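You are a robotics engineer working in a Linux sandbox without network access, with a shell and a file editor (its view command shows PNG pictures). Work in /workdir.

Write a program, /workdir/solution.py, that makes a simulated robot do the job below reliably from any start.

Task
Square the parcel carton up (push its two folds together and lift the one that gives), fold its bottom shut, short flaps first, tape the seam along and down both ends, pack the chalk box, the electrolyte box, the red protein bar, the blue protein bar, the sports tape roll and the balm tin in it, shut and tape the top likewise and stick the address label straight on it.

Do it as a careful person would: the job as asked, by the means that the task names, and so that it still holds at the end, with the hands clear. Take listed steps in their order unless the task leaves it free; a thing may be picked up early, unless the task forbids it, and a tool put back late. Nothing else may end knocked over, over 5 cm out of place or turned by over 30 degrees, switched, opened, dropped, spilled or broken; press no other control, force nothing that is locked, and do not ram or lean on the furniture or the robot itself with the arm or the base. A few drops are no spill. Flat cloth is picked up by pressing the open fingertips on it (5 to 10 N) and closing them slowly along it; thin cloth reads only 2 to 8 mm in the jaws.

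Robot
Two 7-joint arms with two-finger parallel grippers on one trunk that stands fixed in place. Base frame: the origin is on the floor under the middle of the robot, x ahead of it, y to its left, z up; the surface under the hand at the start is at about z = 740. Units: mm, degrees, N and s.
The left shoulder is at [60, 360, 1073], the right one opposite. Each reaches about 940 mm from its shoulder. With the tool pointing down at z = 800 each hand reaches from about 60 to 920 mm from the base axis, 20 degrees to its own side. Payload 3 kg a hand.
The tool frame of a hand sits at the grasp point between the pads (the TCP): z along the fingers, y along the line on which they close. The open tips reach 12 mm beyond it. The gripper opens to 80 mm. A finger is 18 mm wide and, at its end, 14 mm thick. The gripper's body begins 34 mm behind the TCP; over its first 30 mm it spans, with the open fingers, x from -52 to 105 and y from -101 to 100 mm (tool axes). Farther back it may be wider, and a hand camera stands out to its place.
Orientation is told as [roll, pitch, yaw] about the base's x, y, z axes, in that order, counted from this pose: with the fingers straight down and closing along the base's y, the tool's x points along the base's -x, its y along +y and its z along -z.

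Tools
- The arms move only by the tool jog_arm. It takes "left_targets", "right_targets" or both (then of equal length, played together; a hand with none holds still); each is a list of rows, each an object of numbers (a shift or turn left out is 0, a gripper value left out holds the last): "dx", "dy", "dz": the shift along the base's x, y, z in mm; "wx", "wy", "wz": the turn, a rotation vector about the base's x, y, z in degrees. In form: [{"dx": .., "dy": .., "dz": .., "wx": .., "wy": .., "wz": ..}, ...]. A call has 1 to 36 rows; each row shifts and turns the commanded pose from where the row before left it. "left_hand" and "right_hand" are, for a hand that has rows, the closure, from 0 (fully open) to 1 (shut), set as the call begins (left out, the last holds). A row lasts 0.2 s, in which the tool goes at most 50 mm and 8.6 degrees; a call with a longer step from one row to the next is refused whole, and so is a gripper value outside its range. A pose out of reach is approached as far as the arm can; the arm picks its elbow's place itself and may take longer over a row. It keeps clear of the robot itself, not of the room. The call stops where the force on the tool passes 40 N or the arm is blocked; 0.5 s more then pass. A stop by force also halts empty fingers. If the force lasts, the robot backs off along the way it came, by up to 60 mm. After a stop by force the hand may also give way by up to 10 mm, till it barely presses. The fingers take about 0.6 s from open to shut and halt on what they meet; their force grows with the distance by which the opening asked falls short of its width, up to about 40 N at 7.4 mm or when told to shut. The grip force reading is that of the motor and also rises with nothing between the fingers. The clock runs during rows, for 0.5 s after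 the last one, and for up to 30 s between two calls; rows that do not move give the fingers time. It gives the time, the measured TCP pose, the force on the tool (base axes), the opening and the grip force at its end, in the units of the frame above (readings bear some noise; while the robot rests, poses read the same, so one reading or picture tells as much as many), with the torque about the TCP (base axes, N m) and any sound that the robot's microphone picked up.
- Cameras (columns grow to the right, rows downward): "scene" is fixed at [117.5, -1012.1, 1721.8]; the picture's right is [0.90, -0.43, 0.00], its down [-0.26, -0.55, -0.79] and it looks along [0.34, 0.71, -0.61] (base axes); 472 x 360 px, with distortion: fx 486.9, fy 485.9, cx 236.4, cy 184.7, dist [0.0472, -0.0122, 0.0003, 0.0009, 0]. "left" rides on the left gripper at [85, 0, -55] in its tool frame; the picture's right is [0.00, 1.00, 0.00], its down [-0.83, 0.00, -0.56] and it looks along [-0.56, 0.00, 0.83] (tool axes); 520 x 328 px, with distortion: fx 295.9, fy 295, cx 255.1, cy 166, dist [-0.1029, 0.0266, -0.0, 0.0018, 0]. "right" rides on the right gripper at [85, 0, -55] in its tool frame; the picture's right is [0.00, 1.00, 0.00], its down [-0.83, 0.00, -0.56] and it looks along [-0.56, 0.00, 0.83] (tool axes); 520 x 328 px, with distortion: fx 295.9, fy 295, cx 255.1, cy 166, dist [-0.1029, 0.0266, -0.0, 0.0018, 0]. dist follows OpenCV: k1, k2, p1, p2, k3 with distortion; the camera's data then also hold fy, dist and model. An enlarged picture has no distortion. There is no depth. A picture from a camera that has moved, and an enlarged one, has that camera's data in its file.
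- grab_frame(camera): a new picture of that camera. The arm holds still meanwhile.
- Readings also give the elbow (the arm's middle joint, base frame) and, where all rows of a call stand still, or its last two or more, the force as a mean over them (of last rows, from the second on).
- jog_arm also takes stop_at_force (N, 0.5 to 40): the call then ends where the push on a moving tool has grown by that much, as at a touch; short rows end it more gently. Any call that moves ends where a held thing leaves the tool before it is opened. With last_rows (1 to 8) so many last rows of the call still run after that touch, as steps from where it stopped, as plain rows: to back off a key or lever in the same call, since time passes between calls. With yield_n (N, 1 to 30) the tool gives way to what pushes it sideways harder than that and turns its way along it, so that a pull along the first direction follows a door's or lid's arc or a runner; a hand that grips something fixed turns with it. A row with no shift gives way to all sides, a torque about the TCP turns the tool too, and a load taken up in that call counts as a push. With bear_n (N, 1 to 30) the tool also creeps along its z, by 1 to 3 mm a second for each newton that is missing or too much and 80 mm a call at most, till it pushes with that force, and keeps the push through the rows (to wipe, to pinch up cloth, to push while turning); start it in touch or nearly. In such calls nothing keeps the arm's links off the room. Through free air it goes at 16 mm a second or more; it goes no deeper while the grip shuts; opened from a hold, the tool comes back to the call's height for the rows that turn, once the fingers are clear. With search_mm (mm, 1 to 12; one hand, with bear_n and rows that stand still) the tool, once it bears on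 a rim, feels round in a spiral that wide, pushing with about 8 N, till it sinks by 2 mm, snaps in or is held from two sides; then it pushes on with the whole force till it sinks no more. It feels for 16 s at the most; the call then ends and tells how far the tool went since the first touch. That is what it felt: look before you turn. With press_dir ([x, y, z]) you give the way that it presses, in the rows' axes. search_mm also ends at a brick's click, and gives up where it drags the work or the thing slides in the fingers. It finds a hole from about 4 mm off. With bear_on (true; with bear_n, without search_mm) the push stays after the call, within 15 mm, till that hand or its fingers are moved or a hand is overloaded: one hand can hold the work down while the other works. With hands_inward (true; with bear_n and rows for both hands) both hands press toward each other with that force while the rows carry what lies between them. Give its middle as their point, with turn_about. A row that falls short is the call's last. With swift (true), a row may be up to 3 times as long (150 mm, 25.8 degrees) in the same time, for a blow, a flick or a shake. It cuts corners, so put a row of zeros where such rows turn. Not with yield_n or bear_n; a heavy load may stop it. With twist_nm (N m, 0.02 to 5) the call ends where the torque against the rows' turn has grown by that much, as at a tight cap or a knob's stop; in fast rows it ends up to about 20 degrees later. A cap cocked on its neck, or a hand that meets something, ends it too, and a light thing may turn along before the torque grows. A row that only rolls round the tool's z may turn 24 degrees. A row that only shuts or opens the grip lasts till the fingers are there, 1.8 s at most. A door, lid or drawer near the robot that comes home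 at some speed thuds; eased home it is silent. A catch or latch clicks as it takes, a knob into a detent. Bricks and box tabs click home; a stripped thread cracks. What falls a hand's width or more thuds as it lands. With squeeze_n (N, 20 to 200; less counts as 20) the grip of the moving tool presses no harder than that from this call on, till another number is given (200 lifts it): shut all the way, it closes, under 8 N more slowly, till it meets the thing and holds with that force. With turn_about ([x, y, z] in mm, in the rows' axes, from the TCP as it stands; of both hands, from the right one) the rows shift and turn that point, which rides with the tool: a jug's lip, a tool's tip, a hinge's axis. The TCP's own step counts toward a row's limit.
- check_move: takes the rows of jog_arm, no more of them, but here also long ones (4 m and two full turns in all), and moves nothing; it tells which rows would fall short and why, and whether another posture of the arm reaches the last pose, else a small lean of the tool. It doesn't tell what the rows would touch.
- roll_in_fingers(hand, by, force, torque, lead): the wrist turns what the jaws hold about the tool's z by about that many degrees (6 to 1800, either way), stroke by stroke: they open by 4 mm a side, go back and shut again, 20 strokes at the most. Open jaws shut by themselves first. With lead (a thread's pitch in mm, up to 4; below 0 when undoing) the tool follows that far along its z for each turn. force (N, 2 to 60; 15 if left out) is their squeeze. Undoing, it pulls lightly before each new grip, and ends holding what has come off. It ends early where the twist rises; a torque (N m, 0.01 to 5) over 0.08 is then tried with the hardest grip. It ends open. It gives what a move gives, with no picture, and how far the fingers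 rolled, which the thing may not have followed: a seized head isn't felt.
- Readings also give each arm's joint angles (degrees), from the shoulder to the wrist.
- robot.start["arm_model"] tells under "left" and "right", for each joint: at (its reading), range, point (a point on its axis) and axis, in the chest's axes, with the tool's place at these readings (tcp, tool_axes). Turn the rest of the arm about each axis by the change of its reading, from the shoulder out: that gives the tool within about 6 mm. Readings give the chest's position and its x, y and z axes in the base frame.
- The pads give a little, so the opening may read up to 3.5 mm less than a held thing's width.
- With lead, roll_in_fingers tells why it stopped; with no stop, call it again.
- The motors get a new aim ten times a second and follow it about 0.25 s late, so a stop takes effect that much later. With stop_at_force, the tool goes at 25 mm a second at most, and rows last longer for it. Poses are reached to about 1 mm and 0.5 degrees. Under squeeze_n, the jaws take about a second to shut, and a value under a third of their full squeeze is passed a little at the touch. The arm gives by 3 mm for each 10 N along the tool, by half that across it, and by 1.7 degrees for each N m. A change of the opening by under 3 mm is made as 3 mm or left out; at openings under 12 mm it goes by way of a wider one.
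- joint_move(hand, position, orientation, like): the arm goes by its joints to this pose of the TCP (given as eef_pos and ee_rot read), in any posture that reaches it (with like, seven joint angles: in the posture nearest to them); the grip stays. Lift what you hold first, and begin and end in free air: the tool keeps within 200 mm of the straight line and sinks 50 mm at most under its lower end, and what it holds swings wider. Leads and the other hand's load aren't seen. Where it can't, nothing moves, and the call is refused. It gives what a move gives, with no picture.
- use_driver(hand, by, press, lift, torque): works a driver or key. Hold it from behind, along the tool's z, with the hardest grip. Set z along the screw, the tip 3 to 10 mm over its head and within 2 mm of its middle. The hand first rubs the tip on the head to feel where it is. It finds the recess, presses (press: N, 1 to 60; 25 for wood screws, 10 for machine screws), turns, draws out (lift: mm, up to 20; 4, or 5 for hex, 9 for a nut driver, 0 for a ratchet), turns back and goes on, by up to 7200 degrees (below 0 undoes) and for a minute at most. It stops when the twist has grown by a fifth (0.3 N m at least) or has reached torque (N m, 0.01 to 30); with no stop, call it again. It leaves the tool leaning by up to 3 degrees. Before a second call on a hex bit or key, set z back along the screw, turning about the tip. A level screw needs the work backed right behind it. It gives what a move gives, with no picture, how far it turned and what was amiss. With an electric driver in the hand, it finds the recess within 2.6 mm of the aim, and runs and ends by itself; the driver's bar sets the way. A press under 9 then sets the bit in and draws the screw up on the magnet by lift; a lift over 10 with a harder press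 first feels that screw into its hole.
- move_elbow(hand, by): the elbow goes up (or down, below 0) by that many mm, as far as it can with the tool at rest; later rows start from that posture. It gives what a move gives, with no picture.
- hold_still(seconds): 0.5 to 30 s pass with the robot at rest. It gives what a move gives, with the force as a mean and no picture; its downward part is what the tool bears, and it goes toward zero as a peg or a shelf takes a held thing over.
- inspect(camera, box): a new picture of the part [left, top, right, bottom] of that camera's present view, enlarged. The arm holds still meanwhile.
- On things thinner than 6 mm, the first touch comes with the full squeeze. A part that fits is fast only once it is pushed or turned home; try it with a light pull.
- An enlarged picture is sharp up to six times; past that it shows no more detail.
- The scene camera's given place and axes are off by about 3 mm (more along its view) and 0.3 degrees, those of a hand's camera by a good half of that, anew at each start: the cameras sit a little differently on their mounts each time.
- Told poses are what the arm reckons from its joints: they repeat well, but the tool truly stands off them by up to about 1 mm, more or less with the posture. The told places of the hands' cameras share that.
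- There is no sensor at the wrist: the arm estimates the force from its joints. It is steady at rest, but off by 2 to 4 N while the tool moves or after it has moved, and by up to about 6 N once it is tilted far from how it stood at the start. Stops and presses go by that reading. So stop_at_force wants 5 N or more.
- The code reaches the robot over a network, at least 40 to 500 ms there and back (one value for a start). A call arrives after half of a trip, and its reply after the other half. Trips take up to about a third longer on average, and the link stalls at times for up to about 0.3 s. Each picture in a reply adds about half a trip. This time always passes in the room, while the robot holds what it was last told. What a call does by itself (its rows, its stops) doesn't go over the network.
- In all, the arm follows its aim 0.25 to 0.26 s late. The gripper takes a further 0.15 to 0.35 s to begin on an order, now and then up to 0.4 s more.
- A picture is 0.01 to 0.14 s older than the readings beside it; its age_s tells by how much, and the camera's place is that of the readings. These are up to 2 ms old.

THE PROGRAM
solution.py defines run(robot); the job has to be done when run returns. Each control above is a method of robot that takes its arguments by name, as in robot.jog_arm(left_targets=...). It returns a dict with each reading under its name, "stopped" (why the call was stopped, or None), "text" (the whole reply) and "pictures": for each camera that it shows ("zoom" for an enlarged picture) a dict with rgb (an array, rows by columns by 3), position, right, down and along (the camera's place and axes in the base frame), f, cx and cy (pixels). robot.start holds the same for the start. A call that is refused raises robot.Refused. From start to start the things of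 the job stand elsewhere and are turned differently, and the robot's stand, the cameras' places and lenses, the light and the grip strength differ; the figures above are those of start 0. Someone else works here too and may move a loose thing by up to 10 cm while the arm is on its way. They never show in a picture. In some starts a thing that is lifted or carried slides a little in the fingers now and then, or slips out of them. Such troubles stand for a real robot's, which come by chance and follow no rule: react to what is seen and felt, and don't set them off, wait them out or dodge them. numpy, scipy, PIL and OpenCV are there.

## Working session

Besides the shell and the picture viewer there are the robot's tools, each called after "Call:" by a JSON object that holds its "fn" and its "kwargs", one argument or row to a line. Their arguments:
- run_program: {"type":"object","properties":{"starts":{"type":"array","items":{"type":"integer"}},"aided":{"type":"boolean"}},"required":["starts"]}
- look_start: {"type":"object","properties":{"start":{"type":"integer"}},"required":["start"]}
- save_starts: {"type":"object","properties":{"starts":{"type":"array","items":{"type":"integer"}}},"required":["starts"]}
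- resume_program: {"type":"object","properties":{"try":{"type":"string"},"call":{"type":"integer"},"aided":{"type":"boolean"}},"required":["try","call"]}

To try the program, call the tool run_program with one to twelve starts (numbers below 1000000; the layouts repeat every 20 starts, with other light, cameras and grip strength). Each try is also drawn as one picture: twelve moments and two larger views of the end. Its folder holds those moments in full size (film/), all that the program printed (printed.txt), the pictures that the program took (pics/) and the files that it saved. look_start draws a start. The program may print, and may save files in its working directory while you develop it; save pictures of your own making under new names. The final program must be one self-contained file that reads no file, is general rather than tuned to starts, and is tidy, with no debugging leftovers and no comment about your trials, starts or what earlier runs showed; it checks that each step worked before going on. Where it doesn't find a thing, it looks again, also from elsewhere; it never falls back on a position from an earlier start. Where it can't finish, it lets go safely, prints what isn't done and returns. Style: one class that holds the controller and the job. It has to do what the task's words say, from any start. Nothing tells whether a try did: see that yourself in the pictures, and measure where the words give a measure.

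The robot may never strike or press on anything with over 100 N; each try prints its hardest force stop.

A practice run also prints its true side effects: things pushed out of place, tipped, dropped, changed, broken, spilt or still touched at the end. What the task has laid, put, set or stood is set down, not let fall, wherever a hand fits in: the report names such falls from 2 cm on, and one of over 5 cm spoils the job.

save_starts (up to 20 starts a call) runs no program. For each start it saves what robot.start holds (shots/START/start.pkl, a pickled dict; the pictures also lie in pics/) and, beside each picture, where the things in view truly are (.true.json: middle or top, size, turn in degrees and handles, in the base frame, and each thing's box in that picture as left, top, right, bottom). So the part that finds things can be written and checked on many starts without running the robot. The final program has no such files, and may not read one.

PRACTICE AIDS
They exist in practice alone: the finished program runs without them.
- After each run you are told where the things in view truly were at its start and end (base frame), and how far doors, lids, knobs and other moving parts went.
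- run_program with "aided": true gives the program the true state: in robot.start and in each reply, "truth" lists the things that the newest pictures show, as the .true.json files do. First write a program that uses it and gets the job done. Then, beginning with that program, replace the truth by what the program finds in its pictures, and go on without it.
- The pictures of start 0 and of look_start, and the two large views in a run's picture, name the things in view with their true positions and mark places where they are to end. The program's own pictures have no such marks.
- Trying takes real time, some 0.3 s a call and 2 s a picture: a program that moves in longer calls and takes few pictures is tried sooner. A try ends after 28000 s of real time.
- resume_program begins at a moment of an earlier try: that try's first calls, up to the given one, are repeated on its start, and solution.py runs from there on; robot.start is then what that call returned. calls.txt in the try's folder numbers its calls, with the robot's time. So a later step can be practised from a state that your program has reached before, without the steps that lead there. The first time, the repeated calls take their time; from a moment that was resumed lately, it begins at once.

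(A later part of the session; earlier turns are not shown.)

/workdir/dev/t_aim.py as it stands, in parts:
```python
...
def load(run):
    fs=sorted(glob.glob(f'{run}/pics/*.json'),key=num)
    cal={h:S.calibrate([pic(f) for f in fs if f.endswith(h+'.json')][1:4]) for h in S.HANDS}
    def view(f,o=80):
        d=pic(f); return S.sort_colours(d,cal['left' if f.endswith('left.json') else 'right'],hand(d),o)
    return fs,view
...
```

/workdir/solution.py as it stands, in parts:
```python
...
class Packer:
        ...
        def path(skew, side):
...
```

View /workdir/runs/123_start269/film.png

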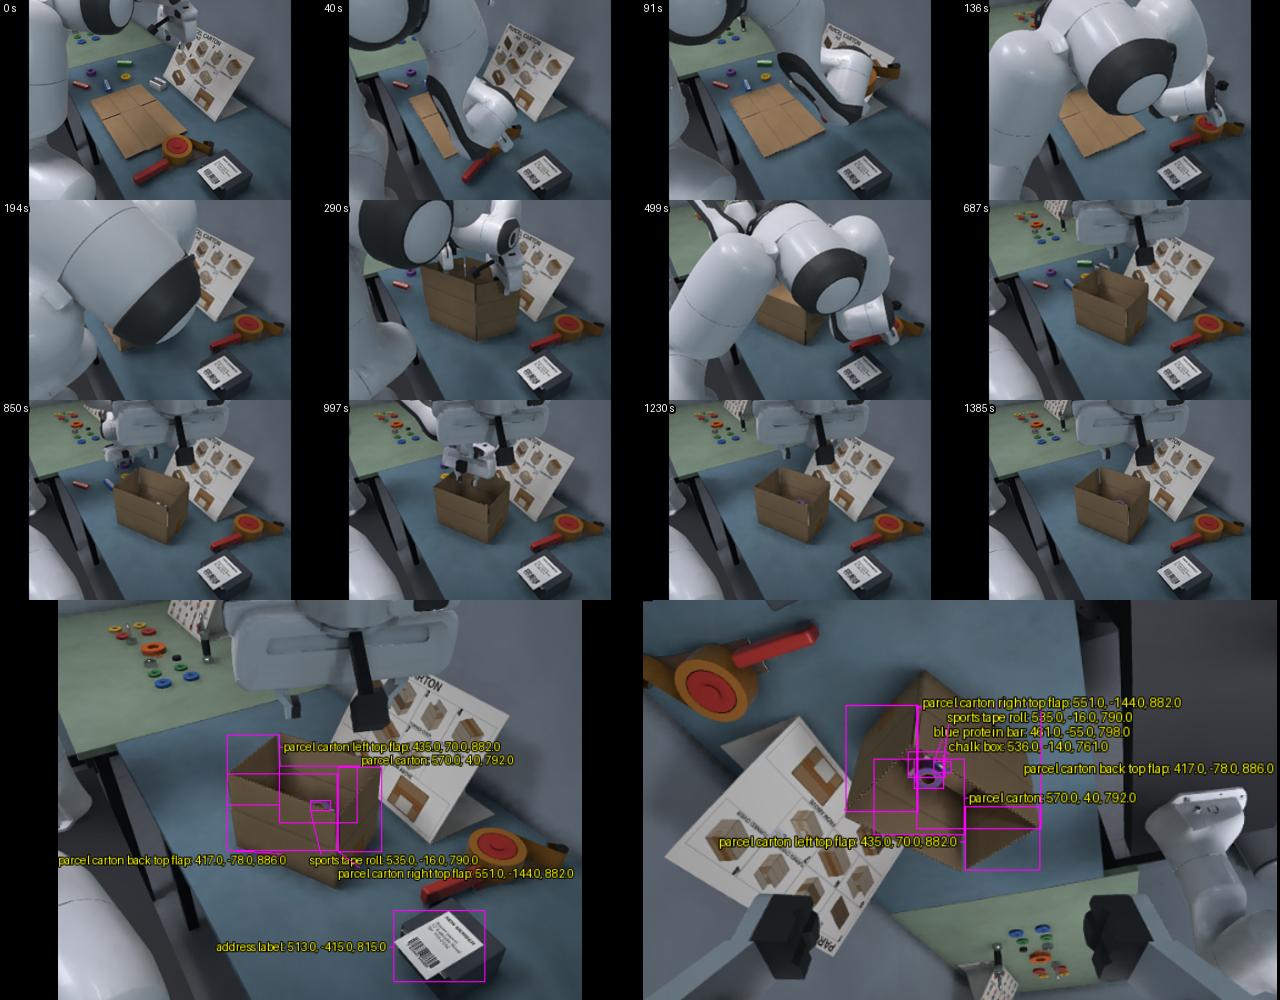

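```bash
cd /workdir && ls runs/123_start259/film; ls runs/123_start259/pics | grep png | tail -12; cat dev/mont.py; cat dev/tails101.py; sed -n "$(grep -n 'def pack' solution.py | head -1 | cut -d: -f1),+3p" solution.py; grep -n "    def " solution.py | awk -F'def ' '{print $2}' | cut -d'(' -f1 | tr '\n' ' '
```

```text
00_0s.png
01_28s.png
02_93s.png
03_122s.png
04_200s.png
05_285s.png
06_400s.png
07_499s.png
08_687s.png
09_849s.png
10_1106s.png
11_1209s.png
564_right.png
568_right.png
577_right.png
623_left.png
624_right.png
628_right.png
634_right.png
640_left.png
659_left.png
660_right.png
661_left.png
662_right.png
import sys
from PIL import Image, ImageDraw
# mont.py out cols scale [-r] files...
out,cols,scale=sys.argv[1],int(sys.argv[2]),float(sys.argv[3]); fs=sys.argv[4:]
rot=False
if fs[0]=='-r': rot=True; fs=fs[1:]
ims=[Image.open(f).convert('RGB') for f in fs]
if rot: ims=[i.rotate(180) for i in ims]
ims=[i.resize((int(i.width*scale),int(i.height*scale)),Image.LANCZOS) for i in ims]
w=max(i.width for i in ims); h=max(i.height for i in ims)
M=Image.new('RGB',(w*cols,h*((len(ims)+cols-1)//cols)))
for k,(i,f) in enumerate(zip(ims,fs)):
    M.paste(i,((k%cols)*w,(k//cols)*h)); ImageDraw.Draw(M).text(((k%cols)*w+3,(k//cols)*h+2),f.split('/')[-1][:-4],fill=(255,255,0))
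M.save(out)
import json,glob,numpy as np,os,sys,cv2
sys.path.insert(0,'/workdir')
import solution as S
from PIL import Image, ImageDraw
RUN=sys.argv[1]; starts=[int(a) for a in sys.argv[2:]]
def pic(f):
    d=json.load(open(f)); d={k:(np.array(v) if isinstance(v,list) else v) for k,v in d.items()}
    d['rgb']=np.asarray(Image.open(f[:-5]+'.png').convert('RGB')); return d
def hand(d):
    y=d['right']; z=0.83*d['along']-0.56*d['down']; z/=np.linalg.norm(z); x=np.cross(y,z)
    T=np.column_stack([x,y,z]); return d['position']-T@S.CAMERA,T
tiles=[]
for s in starts:
    fs=sorted(glob.glob(f'runs/{RUN}_start{s}/pics/*.json'),key=lambda f:int(os.path.basename(f).split('_')[0]))
    L=[(f,np.array(json.load(open(f))['along'])) for f in fs]
    cal={h:S.calibrate([pic(f) for f in fs if f.endswith(h+'.json')][1:4]) for h in S.HANDS}
    pairs=[(f,g) for (f,a),(g,b) in zip(L,L[1:]) if f.endswith('left.json') and g.endswith('right.json') and abs(a[2]-b[2])<0.02 and np.linalg.norm(a[:2]+b[:2])<0.05 and (abs(a[2]+0.643)<.02 or abs(a[2]+.766)<.02)]
    out=[]
    if not pairs: print(s,"none"); continue
    for p in pairs:
        top=S.ON_LEGS if pic(p[0])["position"][2]+480*pic(p[0])["along"][2]>740+150 else S.UPRIGHT
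        ds=[pic(f) for f in p]
        views=[S.sort_colours(d,cal[h],hand(d),80) for d,h in zip(ds,S.HANDS)]
        c=(ds[0]['position']+ds[1]['position'])/2; yaw=S.heading(ds[0]['position']-ds[1]['position'])
        g=S.vec(c[0],c[1],yaw)
        q,pose=S.fit(views,S.SHUT[top],g,True)
        tl=[]
        for d,v,side in zip(ds,views,(1,-1)):
            downs=np.arange(6,100,1.0)
            con=S.taped(v,[(123*side,top-x) for x in downs],pose)
            ref=np.median(con[4:28]); k=np.argmax(con<ref/2) if (con<ref/2).any() else len(con)-1
            tl.append(int(downs[k]))
            A,H=np.meshgrid(np.linspace(-60,60,160),np.linspace(-5,110,154))
            pts=np.stack([np.full_like(A,123*side),A,top-H],-1)
            K=np.array([[d['f'],0,d['cx']],[0,d['fy'],d['cy']],[0,0,1]])
            im=cv2.remap(cv2.undistort(d['rgb'],K,d['dist']),S.project(v,S.placed(pts,pose)).astype(np.float32),None,cv2.INTER_CUBIC)
            im=im.astype(float); im=(im/np.percentile(im[30:120],98)*235).clip(0,255).astype('uint8')
            im=Image.fromarray(im); D=ImageDraw.Draw(im); y=int(55/115*154); D.line([(0,y),(20,y)],fill=(255,0,0)); D.line([(140,y),(160,y)],fill=(255,0,0))
            D.text((2,140),f"{s} {'bot' if top==S.ON_LEGS else 'top'} {'L' if side>0 else 'R'}",fill=(0,0,255)); tiles.append(im)
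        out.append(f"q={q:.2f} off={np.round(pose-g,0)} tails={tl}")
    print(s,' | '.join(out))
M=Image.new('RGB',(162*8,156*((len(tiles)+7)//8)))
for k,t in enumerate(tiles): M.paste(t,((k%8)*162,(k//8)*156))
M.save(f'chk/tails{RUN}.png')
    def pack_with(self, hand):
        if hand != self.packing:
            self.park(self.packing)
        self.packing = hand
span cost __init__ steps run get_clear unload pose opening joints move row nudge set_jaws wait room hand_room raised other_arm plan gap outline clearance detour spare swing turn_joints park back_off lift holds release put_back bear_on drag drag_carton snap look place expect sight find is_at sightings approach watch survey fence recover hand_for pack_with topple way merit gun_access free_gun merit tip_gun room drag_gun ease flip_gun landing way grasp choose_site make_room set_aside put_aside free_spot merit ease open_up square_up open_tube slide left right over squeeze wanted_shift stand_up path true_up pinch slide_carton is_at_site fold fold_short pose astride fold_long hold pinch crease grasp let_go press_shut seal hold_shut is_held reseat put_gun_away clear_gun_home return_gun check_tape gun_grip take_gun off_middle grasp roller_in_hand draw_gun tape gun brace roll turn_over tip_over clamp pack lies_inside near look_round access pick merit grasp free_item make_way move_gun_off apart rake strokes put_in at take_label grasp way merit stick_label hold dab 
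```

```bash
cd /workdir && cat > dev/ends.py <<'EOF'
"""ends.py RUN starts: chk/ends.png = last right-hand view and the last look into the open carton"""
import sys,glob,json,os,numpy as np
from PIL import Image, ImageDraw
sys.path.insert(0,'/workdir'); import solution as S
RUN=sys.argv[1]; A=[];B=[]
for s in sys.argv[2:]:
    fs=sorted(glob.glob(f'runs/{RUN}_start{s}/pics/*.json'),key=lambda f:int(os.path.basename(f).split('_')[0]))
    D=[json.load(open(f)) for f in fs]
    def tile(f,box):
        im=np.asarray(Image.open(f[:-5]+'.png').convert('RGB').crop(box)).astype(float); im=Image.fromarray((255*(im/np.percentile(im,99.5)).clip(0,1)**.8).astype('uint8')).resize((320,240),Image.LANCZOS)
        ImageDraw.Draw(im).text((3,2),f'{s} {os.path.basename(f)[:-5]}',fill=(255,255,0)); return im
    A.append(tile(fs[-1],(127,64,383,256)))
    c=(np.array(D[-1]['position'])+D[-2]['position'])/2
    def hit(d): p,a=np.array(d['position']),np.array(d['along']); return p+a*(800-p[2])/a[2]
    k=[i for i,(f,d) in enumerate(zip(fs,D)) if f.endswith('left.json') and d['along'][2]<-.97 and np.linalg.norm((hit(d)-c)[:2])<60 and d['position'][2]>1080]
    B.append(tile(fs[k[-1]],(95,44,415,284)) if k else Image.new('RGB',(320,240)))
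for T,n in((A,'ends'),(B,'insides')):
    M=Image.new('RGB',(320*4,240*((len(T)+3)//4)))
    for k,t in enumerate(T): M.paste(t,(k%4*320,k//4*240))
    M.save(f'chk/{n}.png')
EOF
python3 dev/ends.py 123 259 260 261 262 263 264 265 266 267 268 270; sed -n "$(grep -n '    def pack(' solution.py | cut -d: -f1),+62p" solution.py
```

```text
    def pack(self, name):
        if name in self.dropped and self.lies_inside(name):
            return self.poses.pop(name, None)
        self.pick(name)
        if np.linalg.norm(self.place("carton")[0] - self.site) > 50:
            self.put_aside(self.packing)
            self.slide_carton(self.site)
            self.pick(name)
        self.dropped.add(name)
        self.put_in(name)
        if not self.lies_inside(name):
            raise Trouble("it is not to be seen in the carton")

    def lies_inside(self, name):
        """Looks into the carton and tells if an item's colour shows there, or the tin's bare underside on its pile."""
        centre, _, far = self.place("carton")
        self.pack_with("left")
        self.swing("left", [viewpoint(centre + Z * 50, far, 3, 400)])
        view = self.look("left")
        part = share(view, [block(200, 140, 20, 60)], self.poses["carton"], ITEMS[name].colour)
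        bare = share(view, [disc(46, 85, 85, (0, -35))], self.poses["carton"], "white", "grey")
        return part > 0.004 or self.things[name] is UPTURNED_TIN and bare > 0.7

    def near(self, name):
        """An item and those around it, the nearest first."""
        gaps = {other: np.linalg.norm(self.place(other)[0] - self.place(name)[0]) for other in self.poses}
        return [other for other in sorted(gaps, key=gaps.get) if other in ITEMS and gaps[other] < 180]

    def look_round(self, name):
        hand = self.hand_for(name)
        self.swing(hand, [overlook(np.maximum(self.place(name)[0], (450, -np.inf, 0)))])
        view = self.look(hand)
        for other in self.near(name):
            self.sight(other, [view])

    def access(self, name, pose):
        """The room that a hand has at an item, among the other things and beside the arm's own base."""
        hand = reaching_hand(pose)
        return min(max(self.hand_room(hand, grip, ITEMS[name].width + 26, name) for grip in grips(name, pose)),
                   np.linalg.norm((pose - self.arms[hand].points[0])[:2]) - 330)

    def pick(self, name):
        """Lifts an item by its narrow sides."""
        def merit(grip):
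            return (3 * min(10, self.hand_room(hand, grip, width + 26, name))
                    + min(20, self.plan(hand, [shifted(grip, Z * 45), grip])[0])
                    + 2 * grip[1][:, 0] @ self.aim[hand][1][:, 0])

        def grasp():
            if self.access(name, self.poses[name]) < -12:
                raise Trouble(f"the hand has no room at the {name}")
            return [max(grips(name, self.poses[name]), key=merit)]

        width = ITEMS[name].width
        if name not in self.poses:
            self.fallen.add(name)
        self.recover(name)
        self.free_item(name)
        hand = self.hand_for(name)
        self.set_jaws(hand, width + 26)
        grip = self.approach(hand, name, grasp)
        self.move(**{hand: grip}, step=10, stop_at_force=14)
        if abs(self.set_jaws(hand, 0, 7, squeeze_n=20) - ITEMS[name].height) < 4:
```

View /workdir/chk/tails123.png

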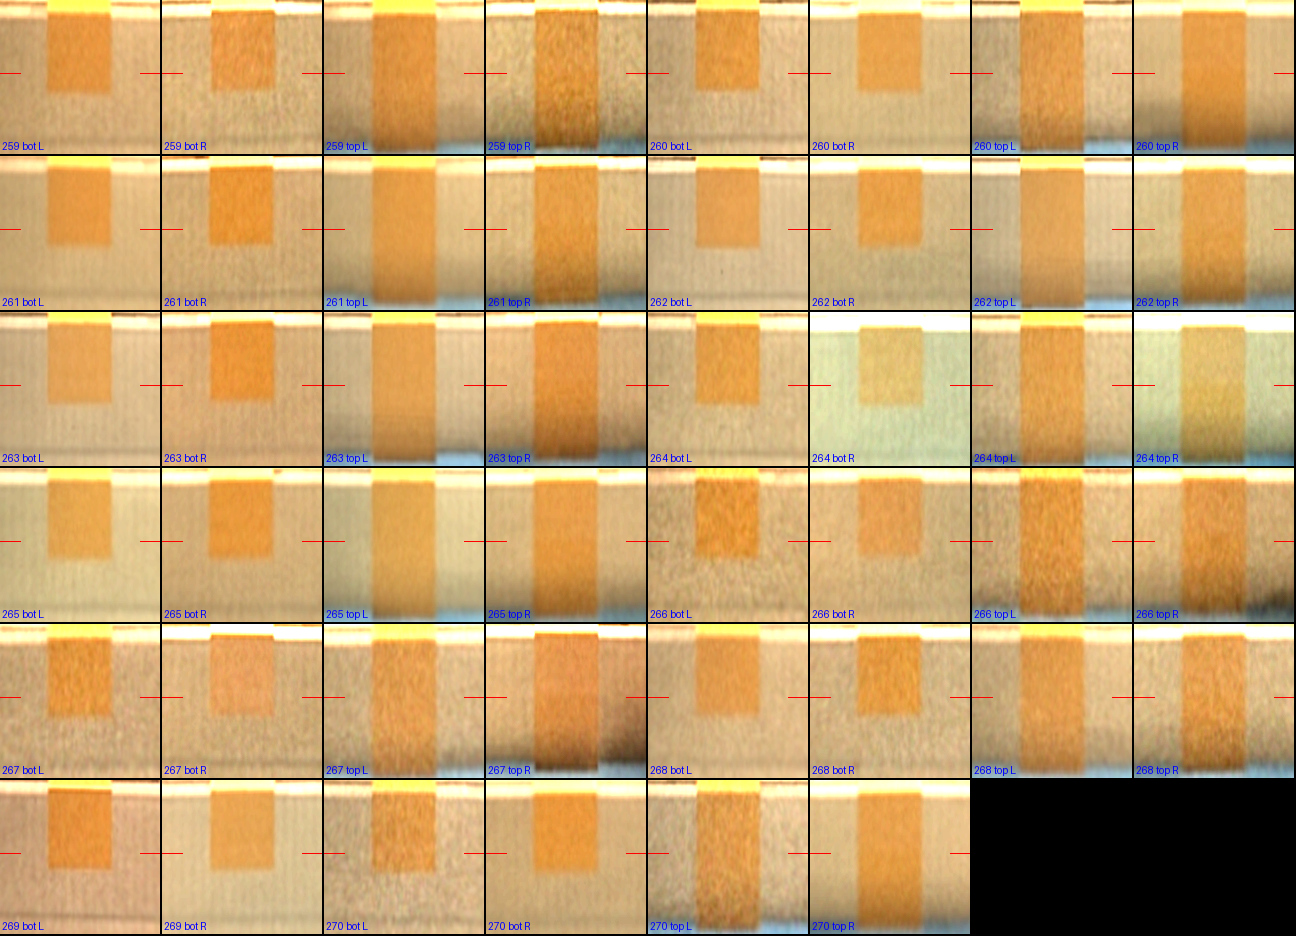

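View /workdir/chk/ends.png

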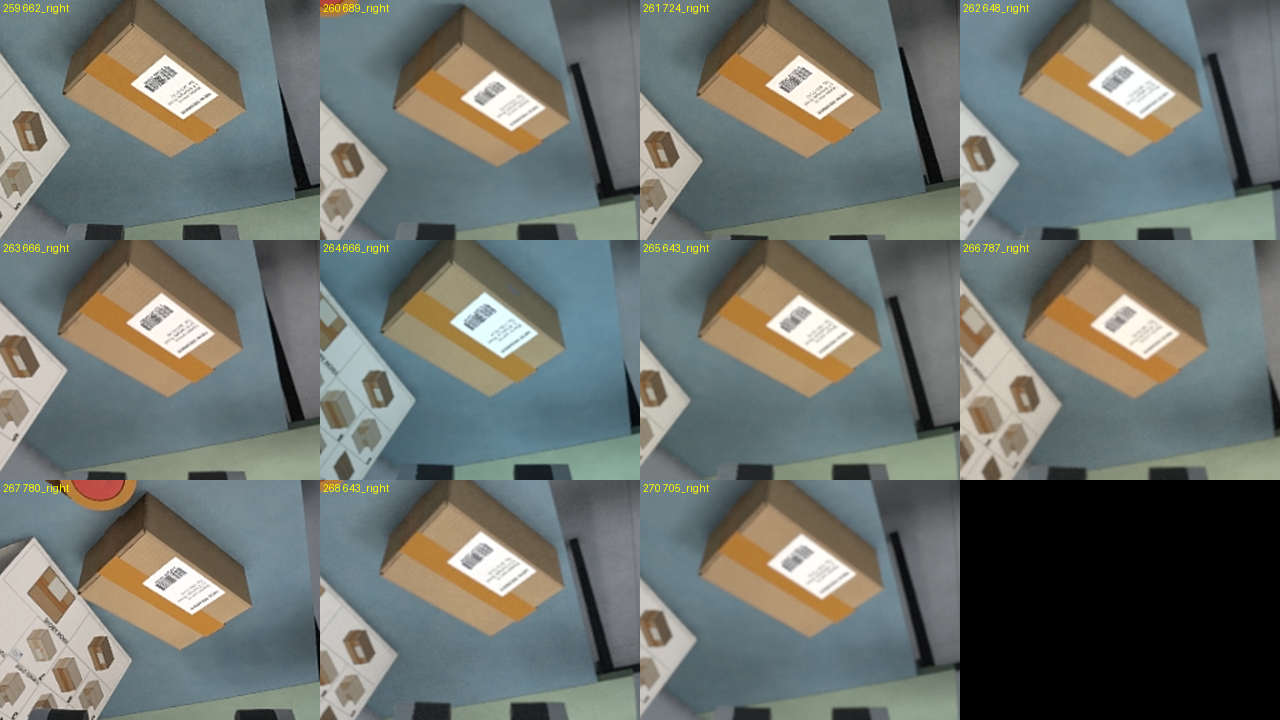

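View /workdir/chk/insides.png

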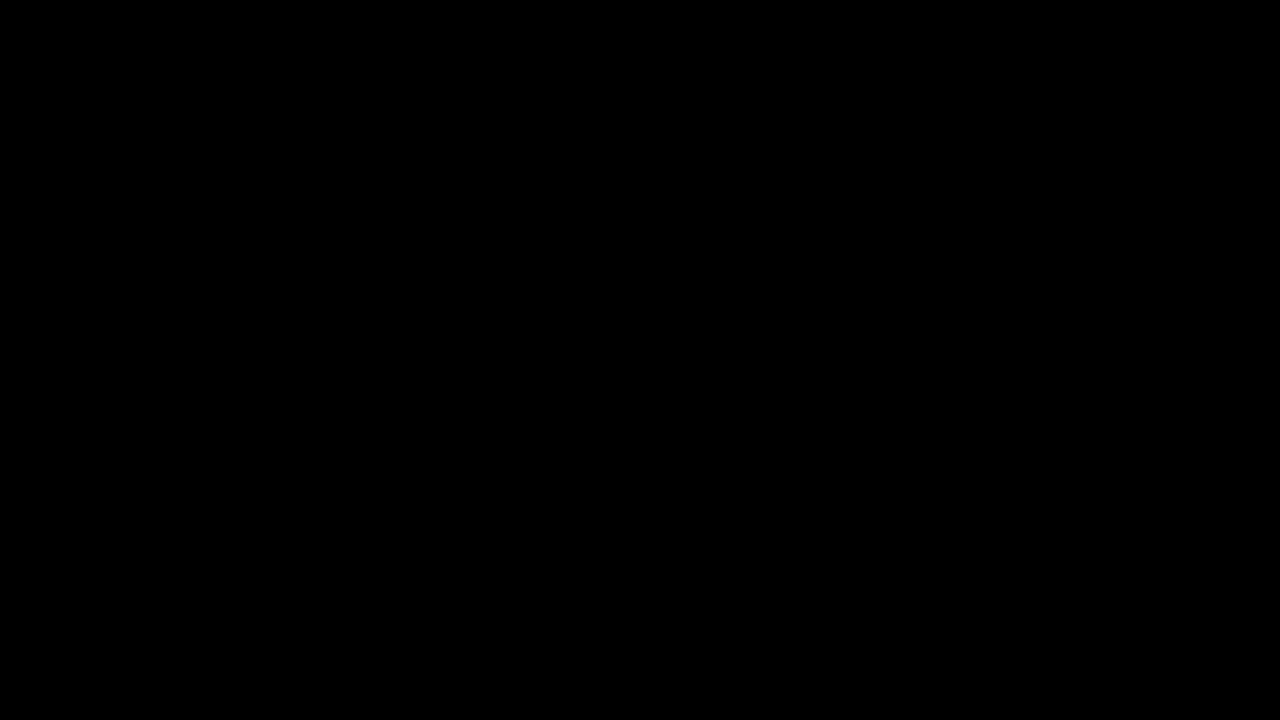

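```bash
cd /workdir && grep -n "def viewpoint" -A8 solution.py; python3 - <<'EOF'
import re
p='dev/ends.py'; s=open(p).read()
s=s.replace("c=(np.array(D[-1]['position'])+D[-2]['position'])/2\n","")
s=s.replace("        def hit","    def hit")
s=s.replace("np.linalg.norm((hit(d)-c)[:2])<60 and d['position'][2]>1080","abs(hit(d)[1]+25)<70 and abs(d['position'][2]-1189)<15")
open(p,'w').write(s)
EOF
python3 dev/ends.py 123 259 260 261 262 263 264 265 266 267 268 270
```

```text
81:def viewpoint(target, toward, slant, distance):
82-    """The hand's pose in which its camera looks at a target, slanting so many degrees from plumb toward a direction."""
83-    tool = lean(toward, slant - 34)
84-    return target - (toward * sin(slant) - Z * cos(slant)) * distance - tool @ CAMERA, tool
85-
86-
87-def overlook(spot):
88-    """The hand's pose in which its camera looks down on a spot of the table and on what lies around that."""
89-    return viewpoint(spot, X, np.interp(spot[0], [450, 900], [5, 30]), 500)
```

View /workdir/chk/insides.png

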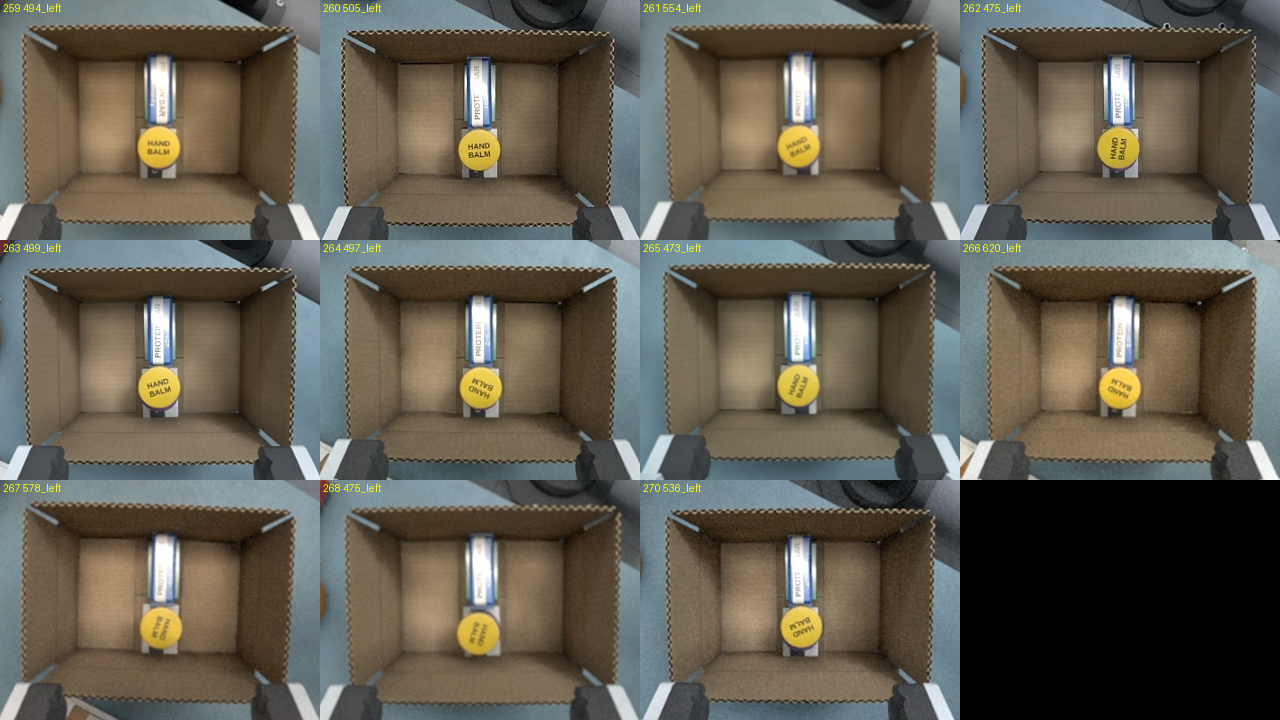

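```bash
cd /workdir; grep -n "^class Packer" solution.py; sed -n 1,30p solution.py; echo ...; grep -n "#" solution.py | cut -c1-170
```

```text
621:class Packer:
"""Erects, packs, tapes and labels a parcel carton with two arms.

Lengths are in mm, angles in degrees. A hand's pose is (place of the TCP, tool axes); a thing's pose is (x, y, yaw).
At the carton, s runs along its seam to the robot's left, and far runs across the seam, away from the robot.
"""
from collections import namedtuple
from functools import partial

import cv2
import numpy as np
from scipy.optimize import minimize
from scipy.spatial import cKDTree
from scipy.spatial.transform import Rotation

HANDS = ("left", "right")
OTHER = dict(left="right", right="left")
X, Y, Z = np.eye(3)
DOWN = np.diag([-1.0, 1.0, -1.0])   # the tool's axes at roll = pitch = yaw = 0
CAMERA = np.array([85.0, 0, -55])   # in the tool's axes
TABLE = 740.0

Arm = namedtuple("Arm", "at low high points axes tcp tool")
View = namedtuple("View", "colour warmth eye lens")
Thing = namedtuple("Thing", "shape weights patch starts bodies ground least marks", defaults=[()])
Load = namedtuple("Load", "name seat grip points width")    # the last two: its outline and its width in the jaws
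Item = namedtuple("Item", "length width height colour side floor middle reach tilt")


class Trouble(Exception):
    """A step did not work."""
...
18:DOWN = np.diag([-1.0, 1.0, -1.0])   # the tool's axes at roll = pitch = yaw = 0
19:CAMERA = np.array([85.0, 0, -55])   # in the tool's axes
25:Load = namedtuple("Load", "name seat grip points width")    # the last two: its outline and its width in the jaws
33:# ---- geometry ----
147:# ---- the arms: each function works on many postures at once ----
167:    low[3] = max(low[3], 0.4)       # the robot does not stretch an arm any farther
232:    if not keep:    # a wrist that is stuck at one end of its range may do better from the other
244:# ---- seeing ----
246:TINTS = {   # log(red / green) and log(blue / green), once the camera's cast is taken out
444:# ---- the things ----
446:ON_LEGS, UPRIGHT = 189, 105         # the height of the carton's upper hinges: on its open top flaps, or on its bottom
447:GUN_GRIP = vec(-45, -17.5, 29)      # in the gun's axes: x toward the roller, y toward the blade's side
452:GUN_LANDING = np.vstack([GUN_HULL, *[block(30, 30, 20, 20, (x, -50)) for x in (185, 245)],     # it comes down aslant
459:# The items go on two piles, one on each side of the seam: floor is the height that one lies at, middle and reach
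460:# are how far its middle and the TCP are off the seam, and tilt is how far the fingers lean toward the near wall.
569:FORMS = {   # how a thing may lie after a fall; the first is the right way
577:SURVEY = [((480, 400), (480, -400)), ((760, 380), (740, -80)), ((700, 60), (700, -460))]   # for each hand to look at
581:WORK_ROOM = np.vstack([   # the outermost places of the carton and of the hands at work on it, in its axes
586:SEAM = 117                          # the heading of the seam that suits both arms
587:RAKES = [   # the ways to lean the hand, from a stroke's heading
629:        self.aim = {h: self.pose(h) for h in HANDS}         # where each hand was last told to go
630:        self.loads = {}                                     # what each hand carries
631:        self.packing = "left"                               # the hand that handles the items at present
632:        self.dropped = set()                                # the items that may have got into the carton
633:        self.fallen = set()                                 # what has slipped out and has not been seen since
636:        self.poses = {}                                     # where each thing on the table was seen last
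637:        self.site = BEST_SITE                               # where the carton is worked on
638:        self.corners = None                                 # of the table
639:        self.gun_home = None                                # where the gun belongs, while it is away from there
640:        self.gun_seat = None                                # where it was lifted last
641:        self.taped = False                                  # whether a strip is laid and has yet to be checked
668:                except Exception as why:                    # whatever goes wrong, the hands have to get clear
693:    # ---- moving ----
854:    # ---- carrying ----
914:    # ---- looking ----
941:        if name in ITEMS and nearby[0] > 0.55 and self.is_at(name, nearby[1]):     # dim in the hand's shadow
1020:    # ---- after a fall ----
1090:            if self.is_at(name, seat):      # so it does not stand on its edge after all
1180:    # ---- making room ----
1233:    # ---- erecting the carton ----
1299:        sweep = [(0, 0), (0, 14), (42, 14), (42, -14), (27, -14), (27, 0)]      # eases off what lies at the left fold
1391:    # ---- folding ----
1482:    # ---- taping ----
1663:            if "heard: rip" in self.last["text"]:       # the tape has taken
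1694:    # ---- turning over ----
1731:    # ---- packing ----
1900:    # ---- the label ----
1954:        self.poses["carton"] = seat     # one close view tells that it has stayed, but two tell its yaw better
```

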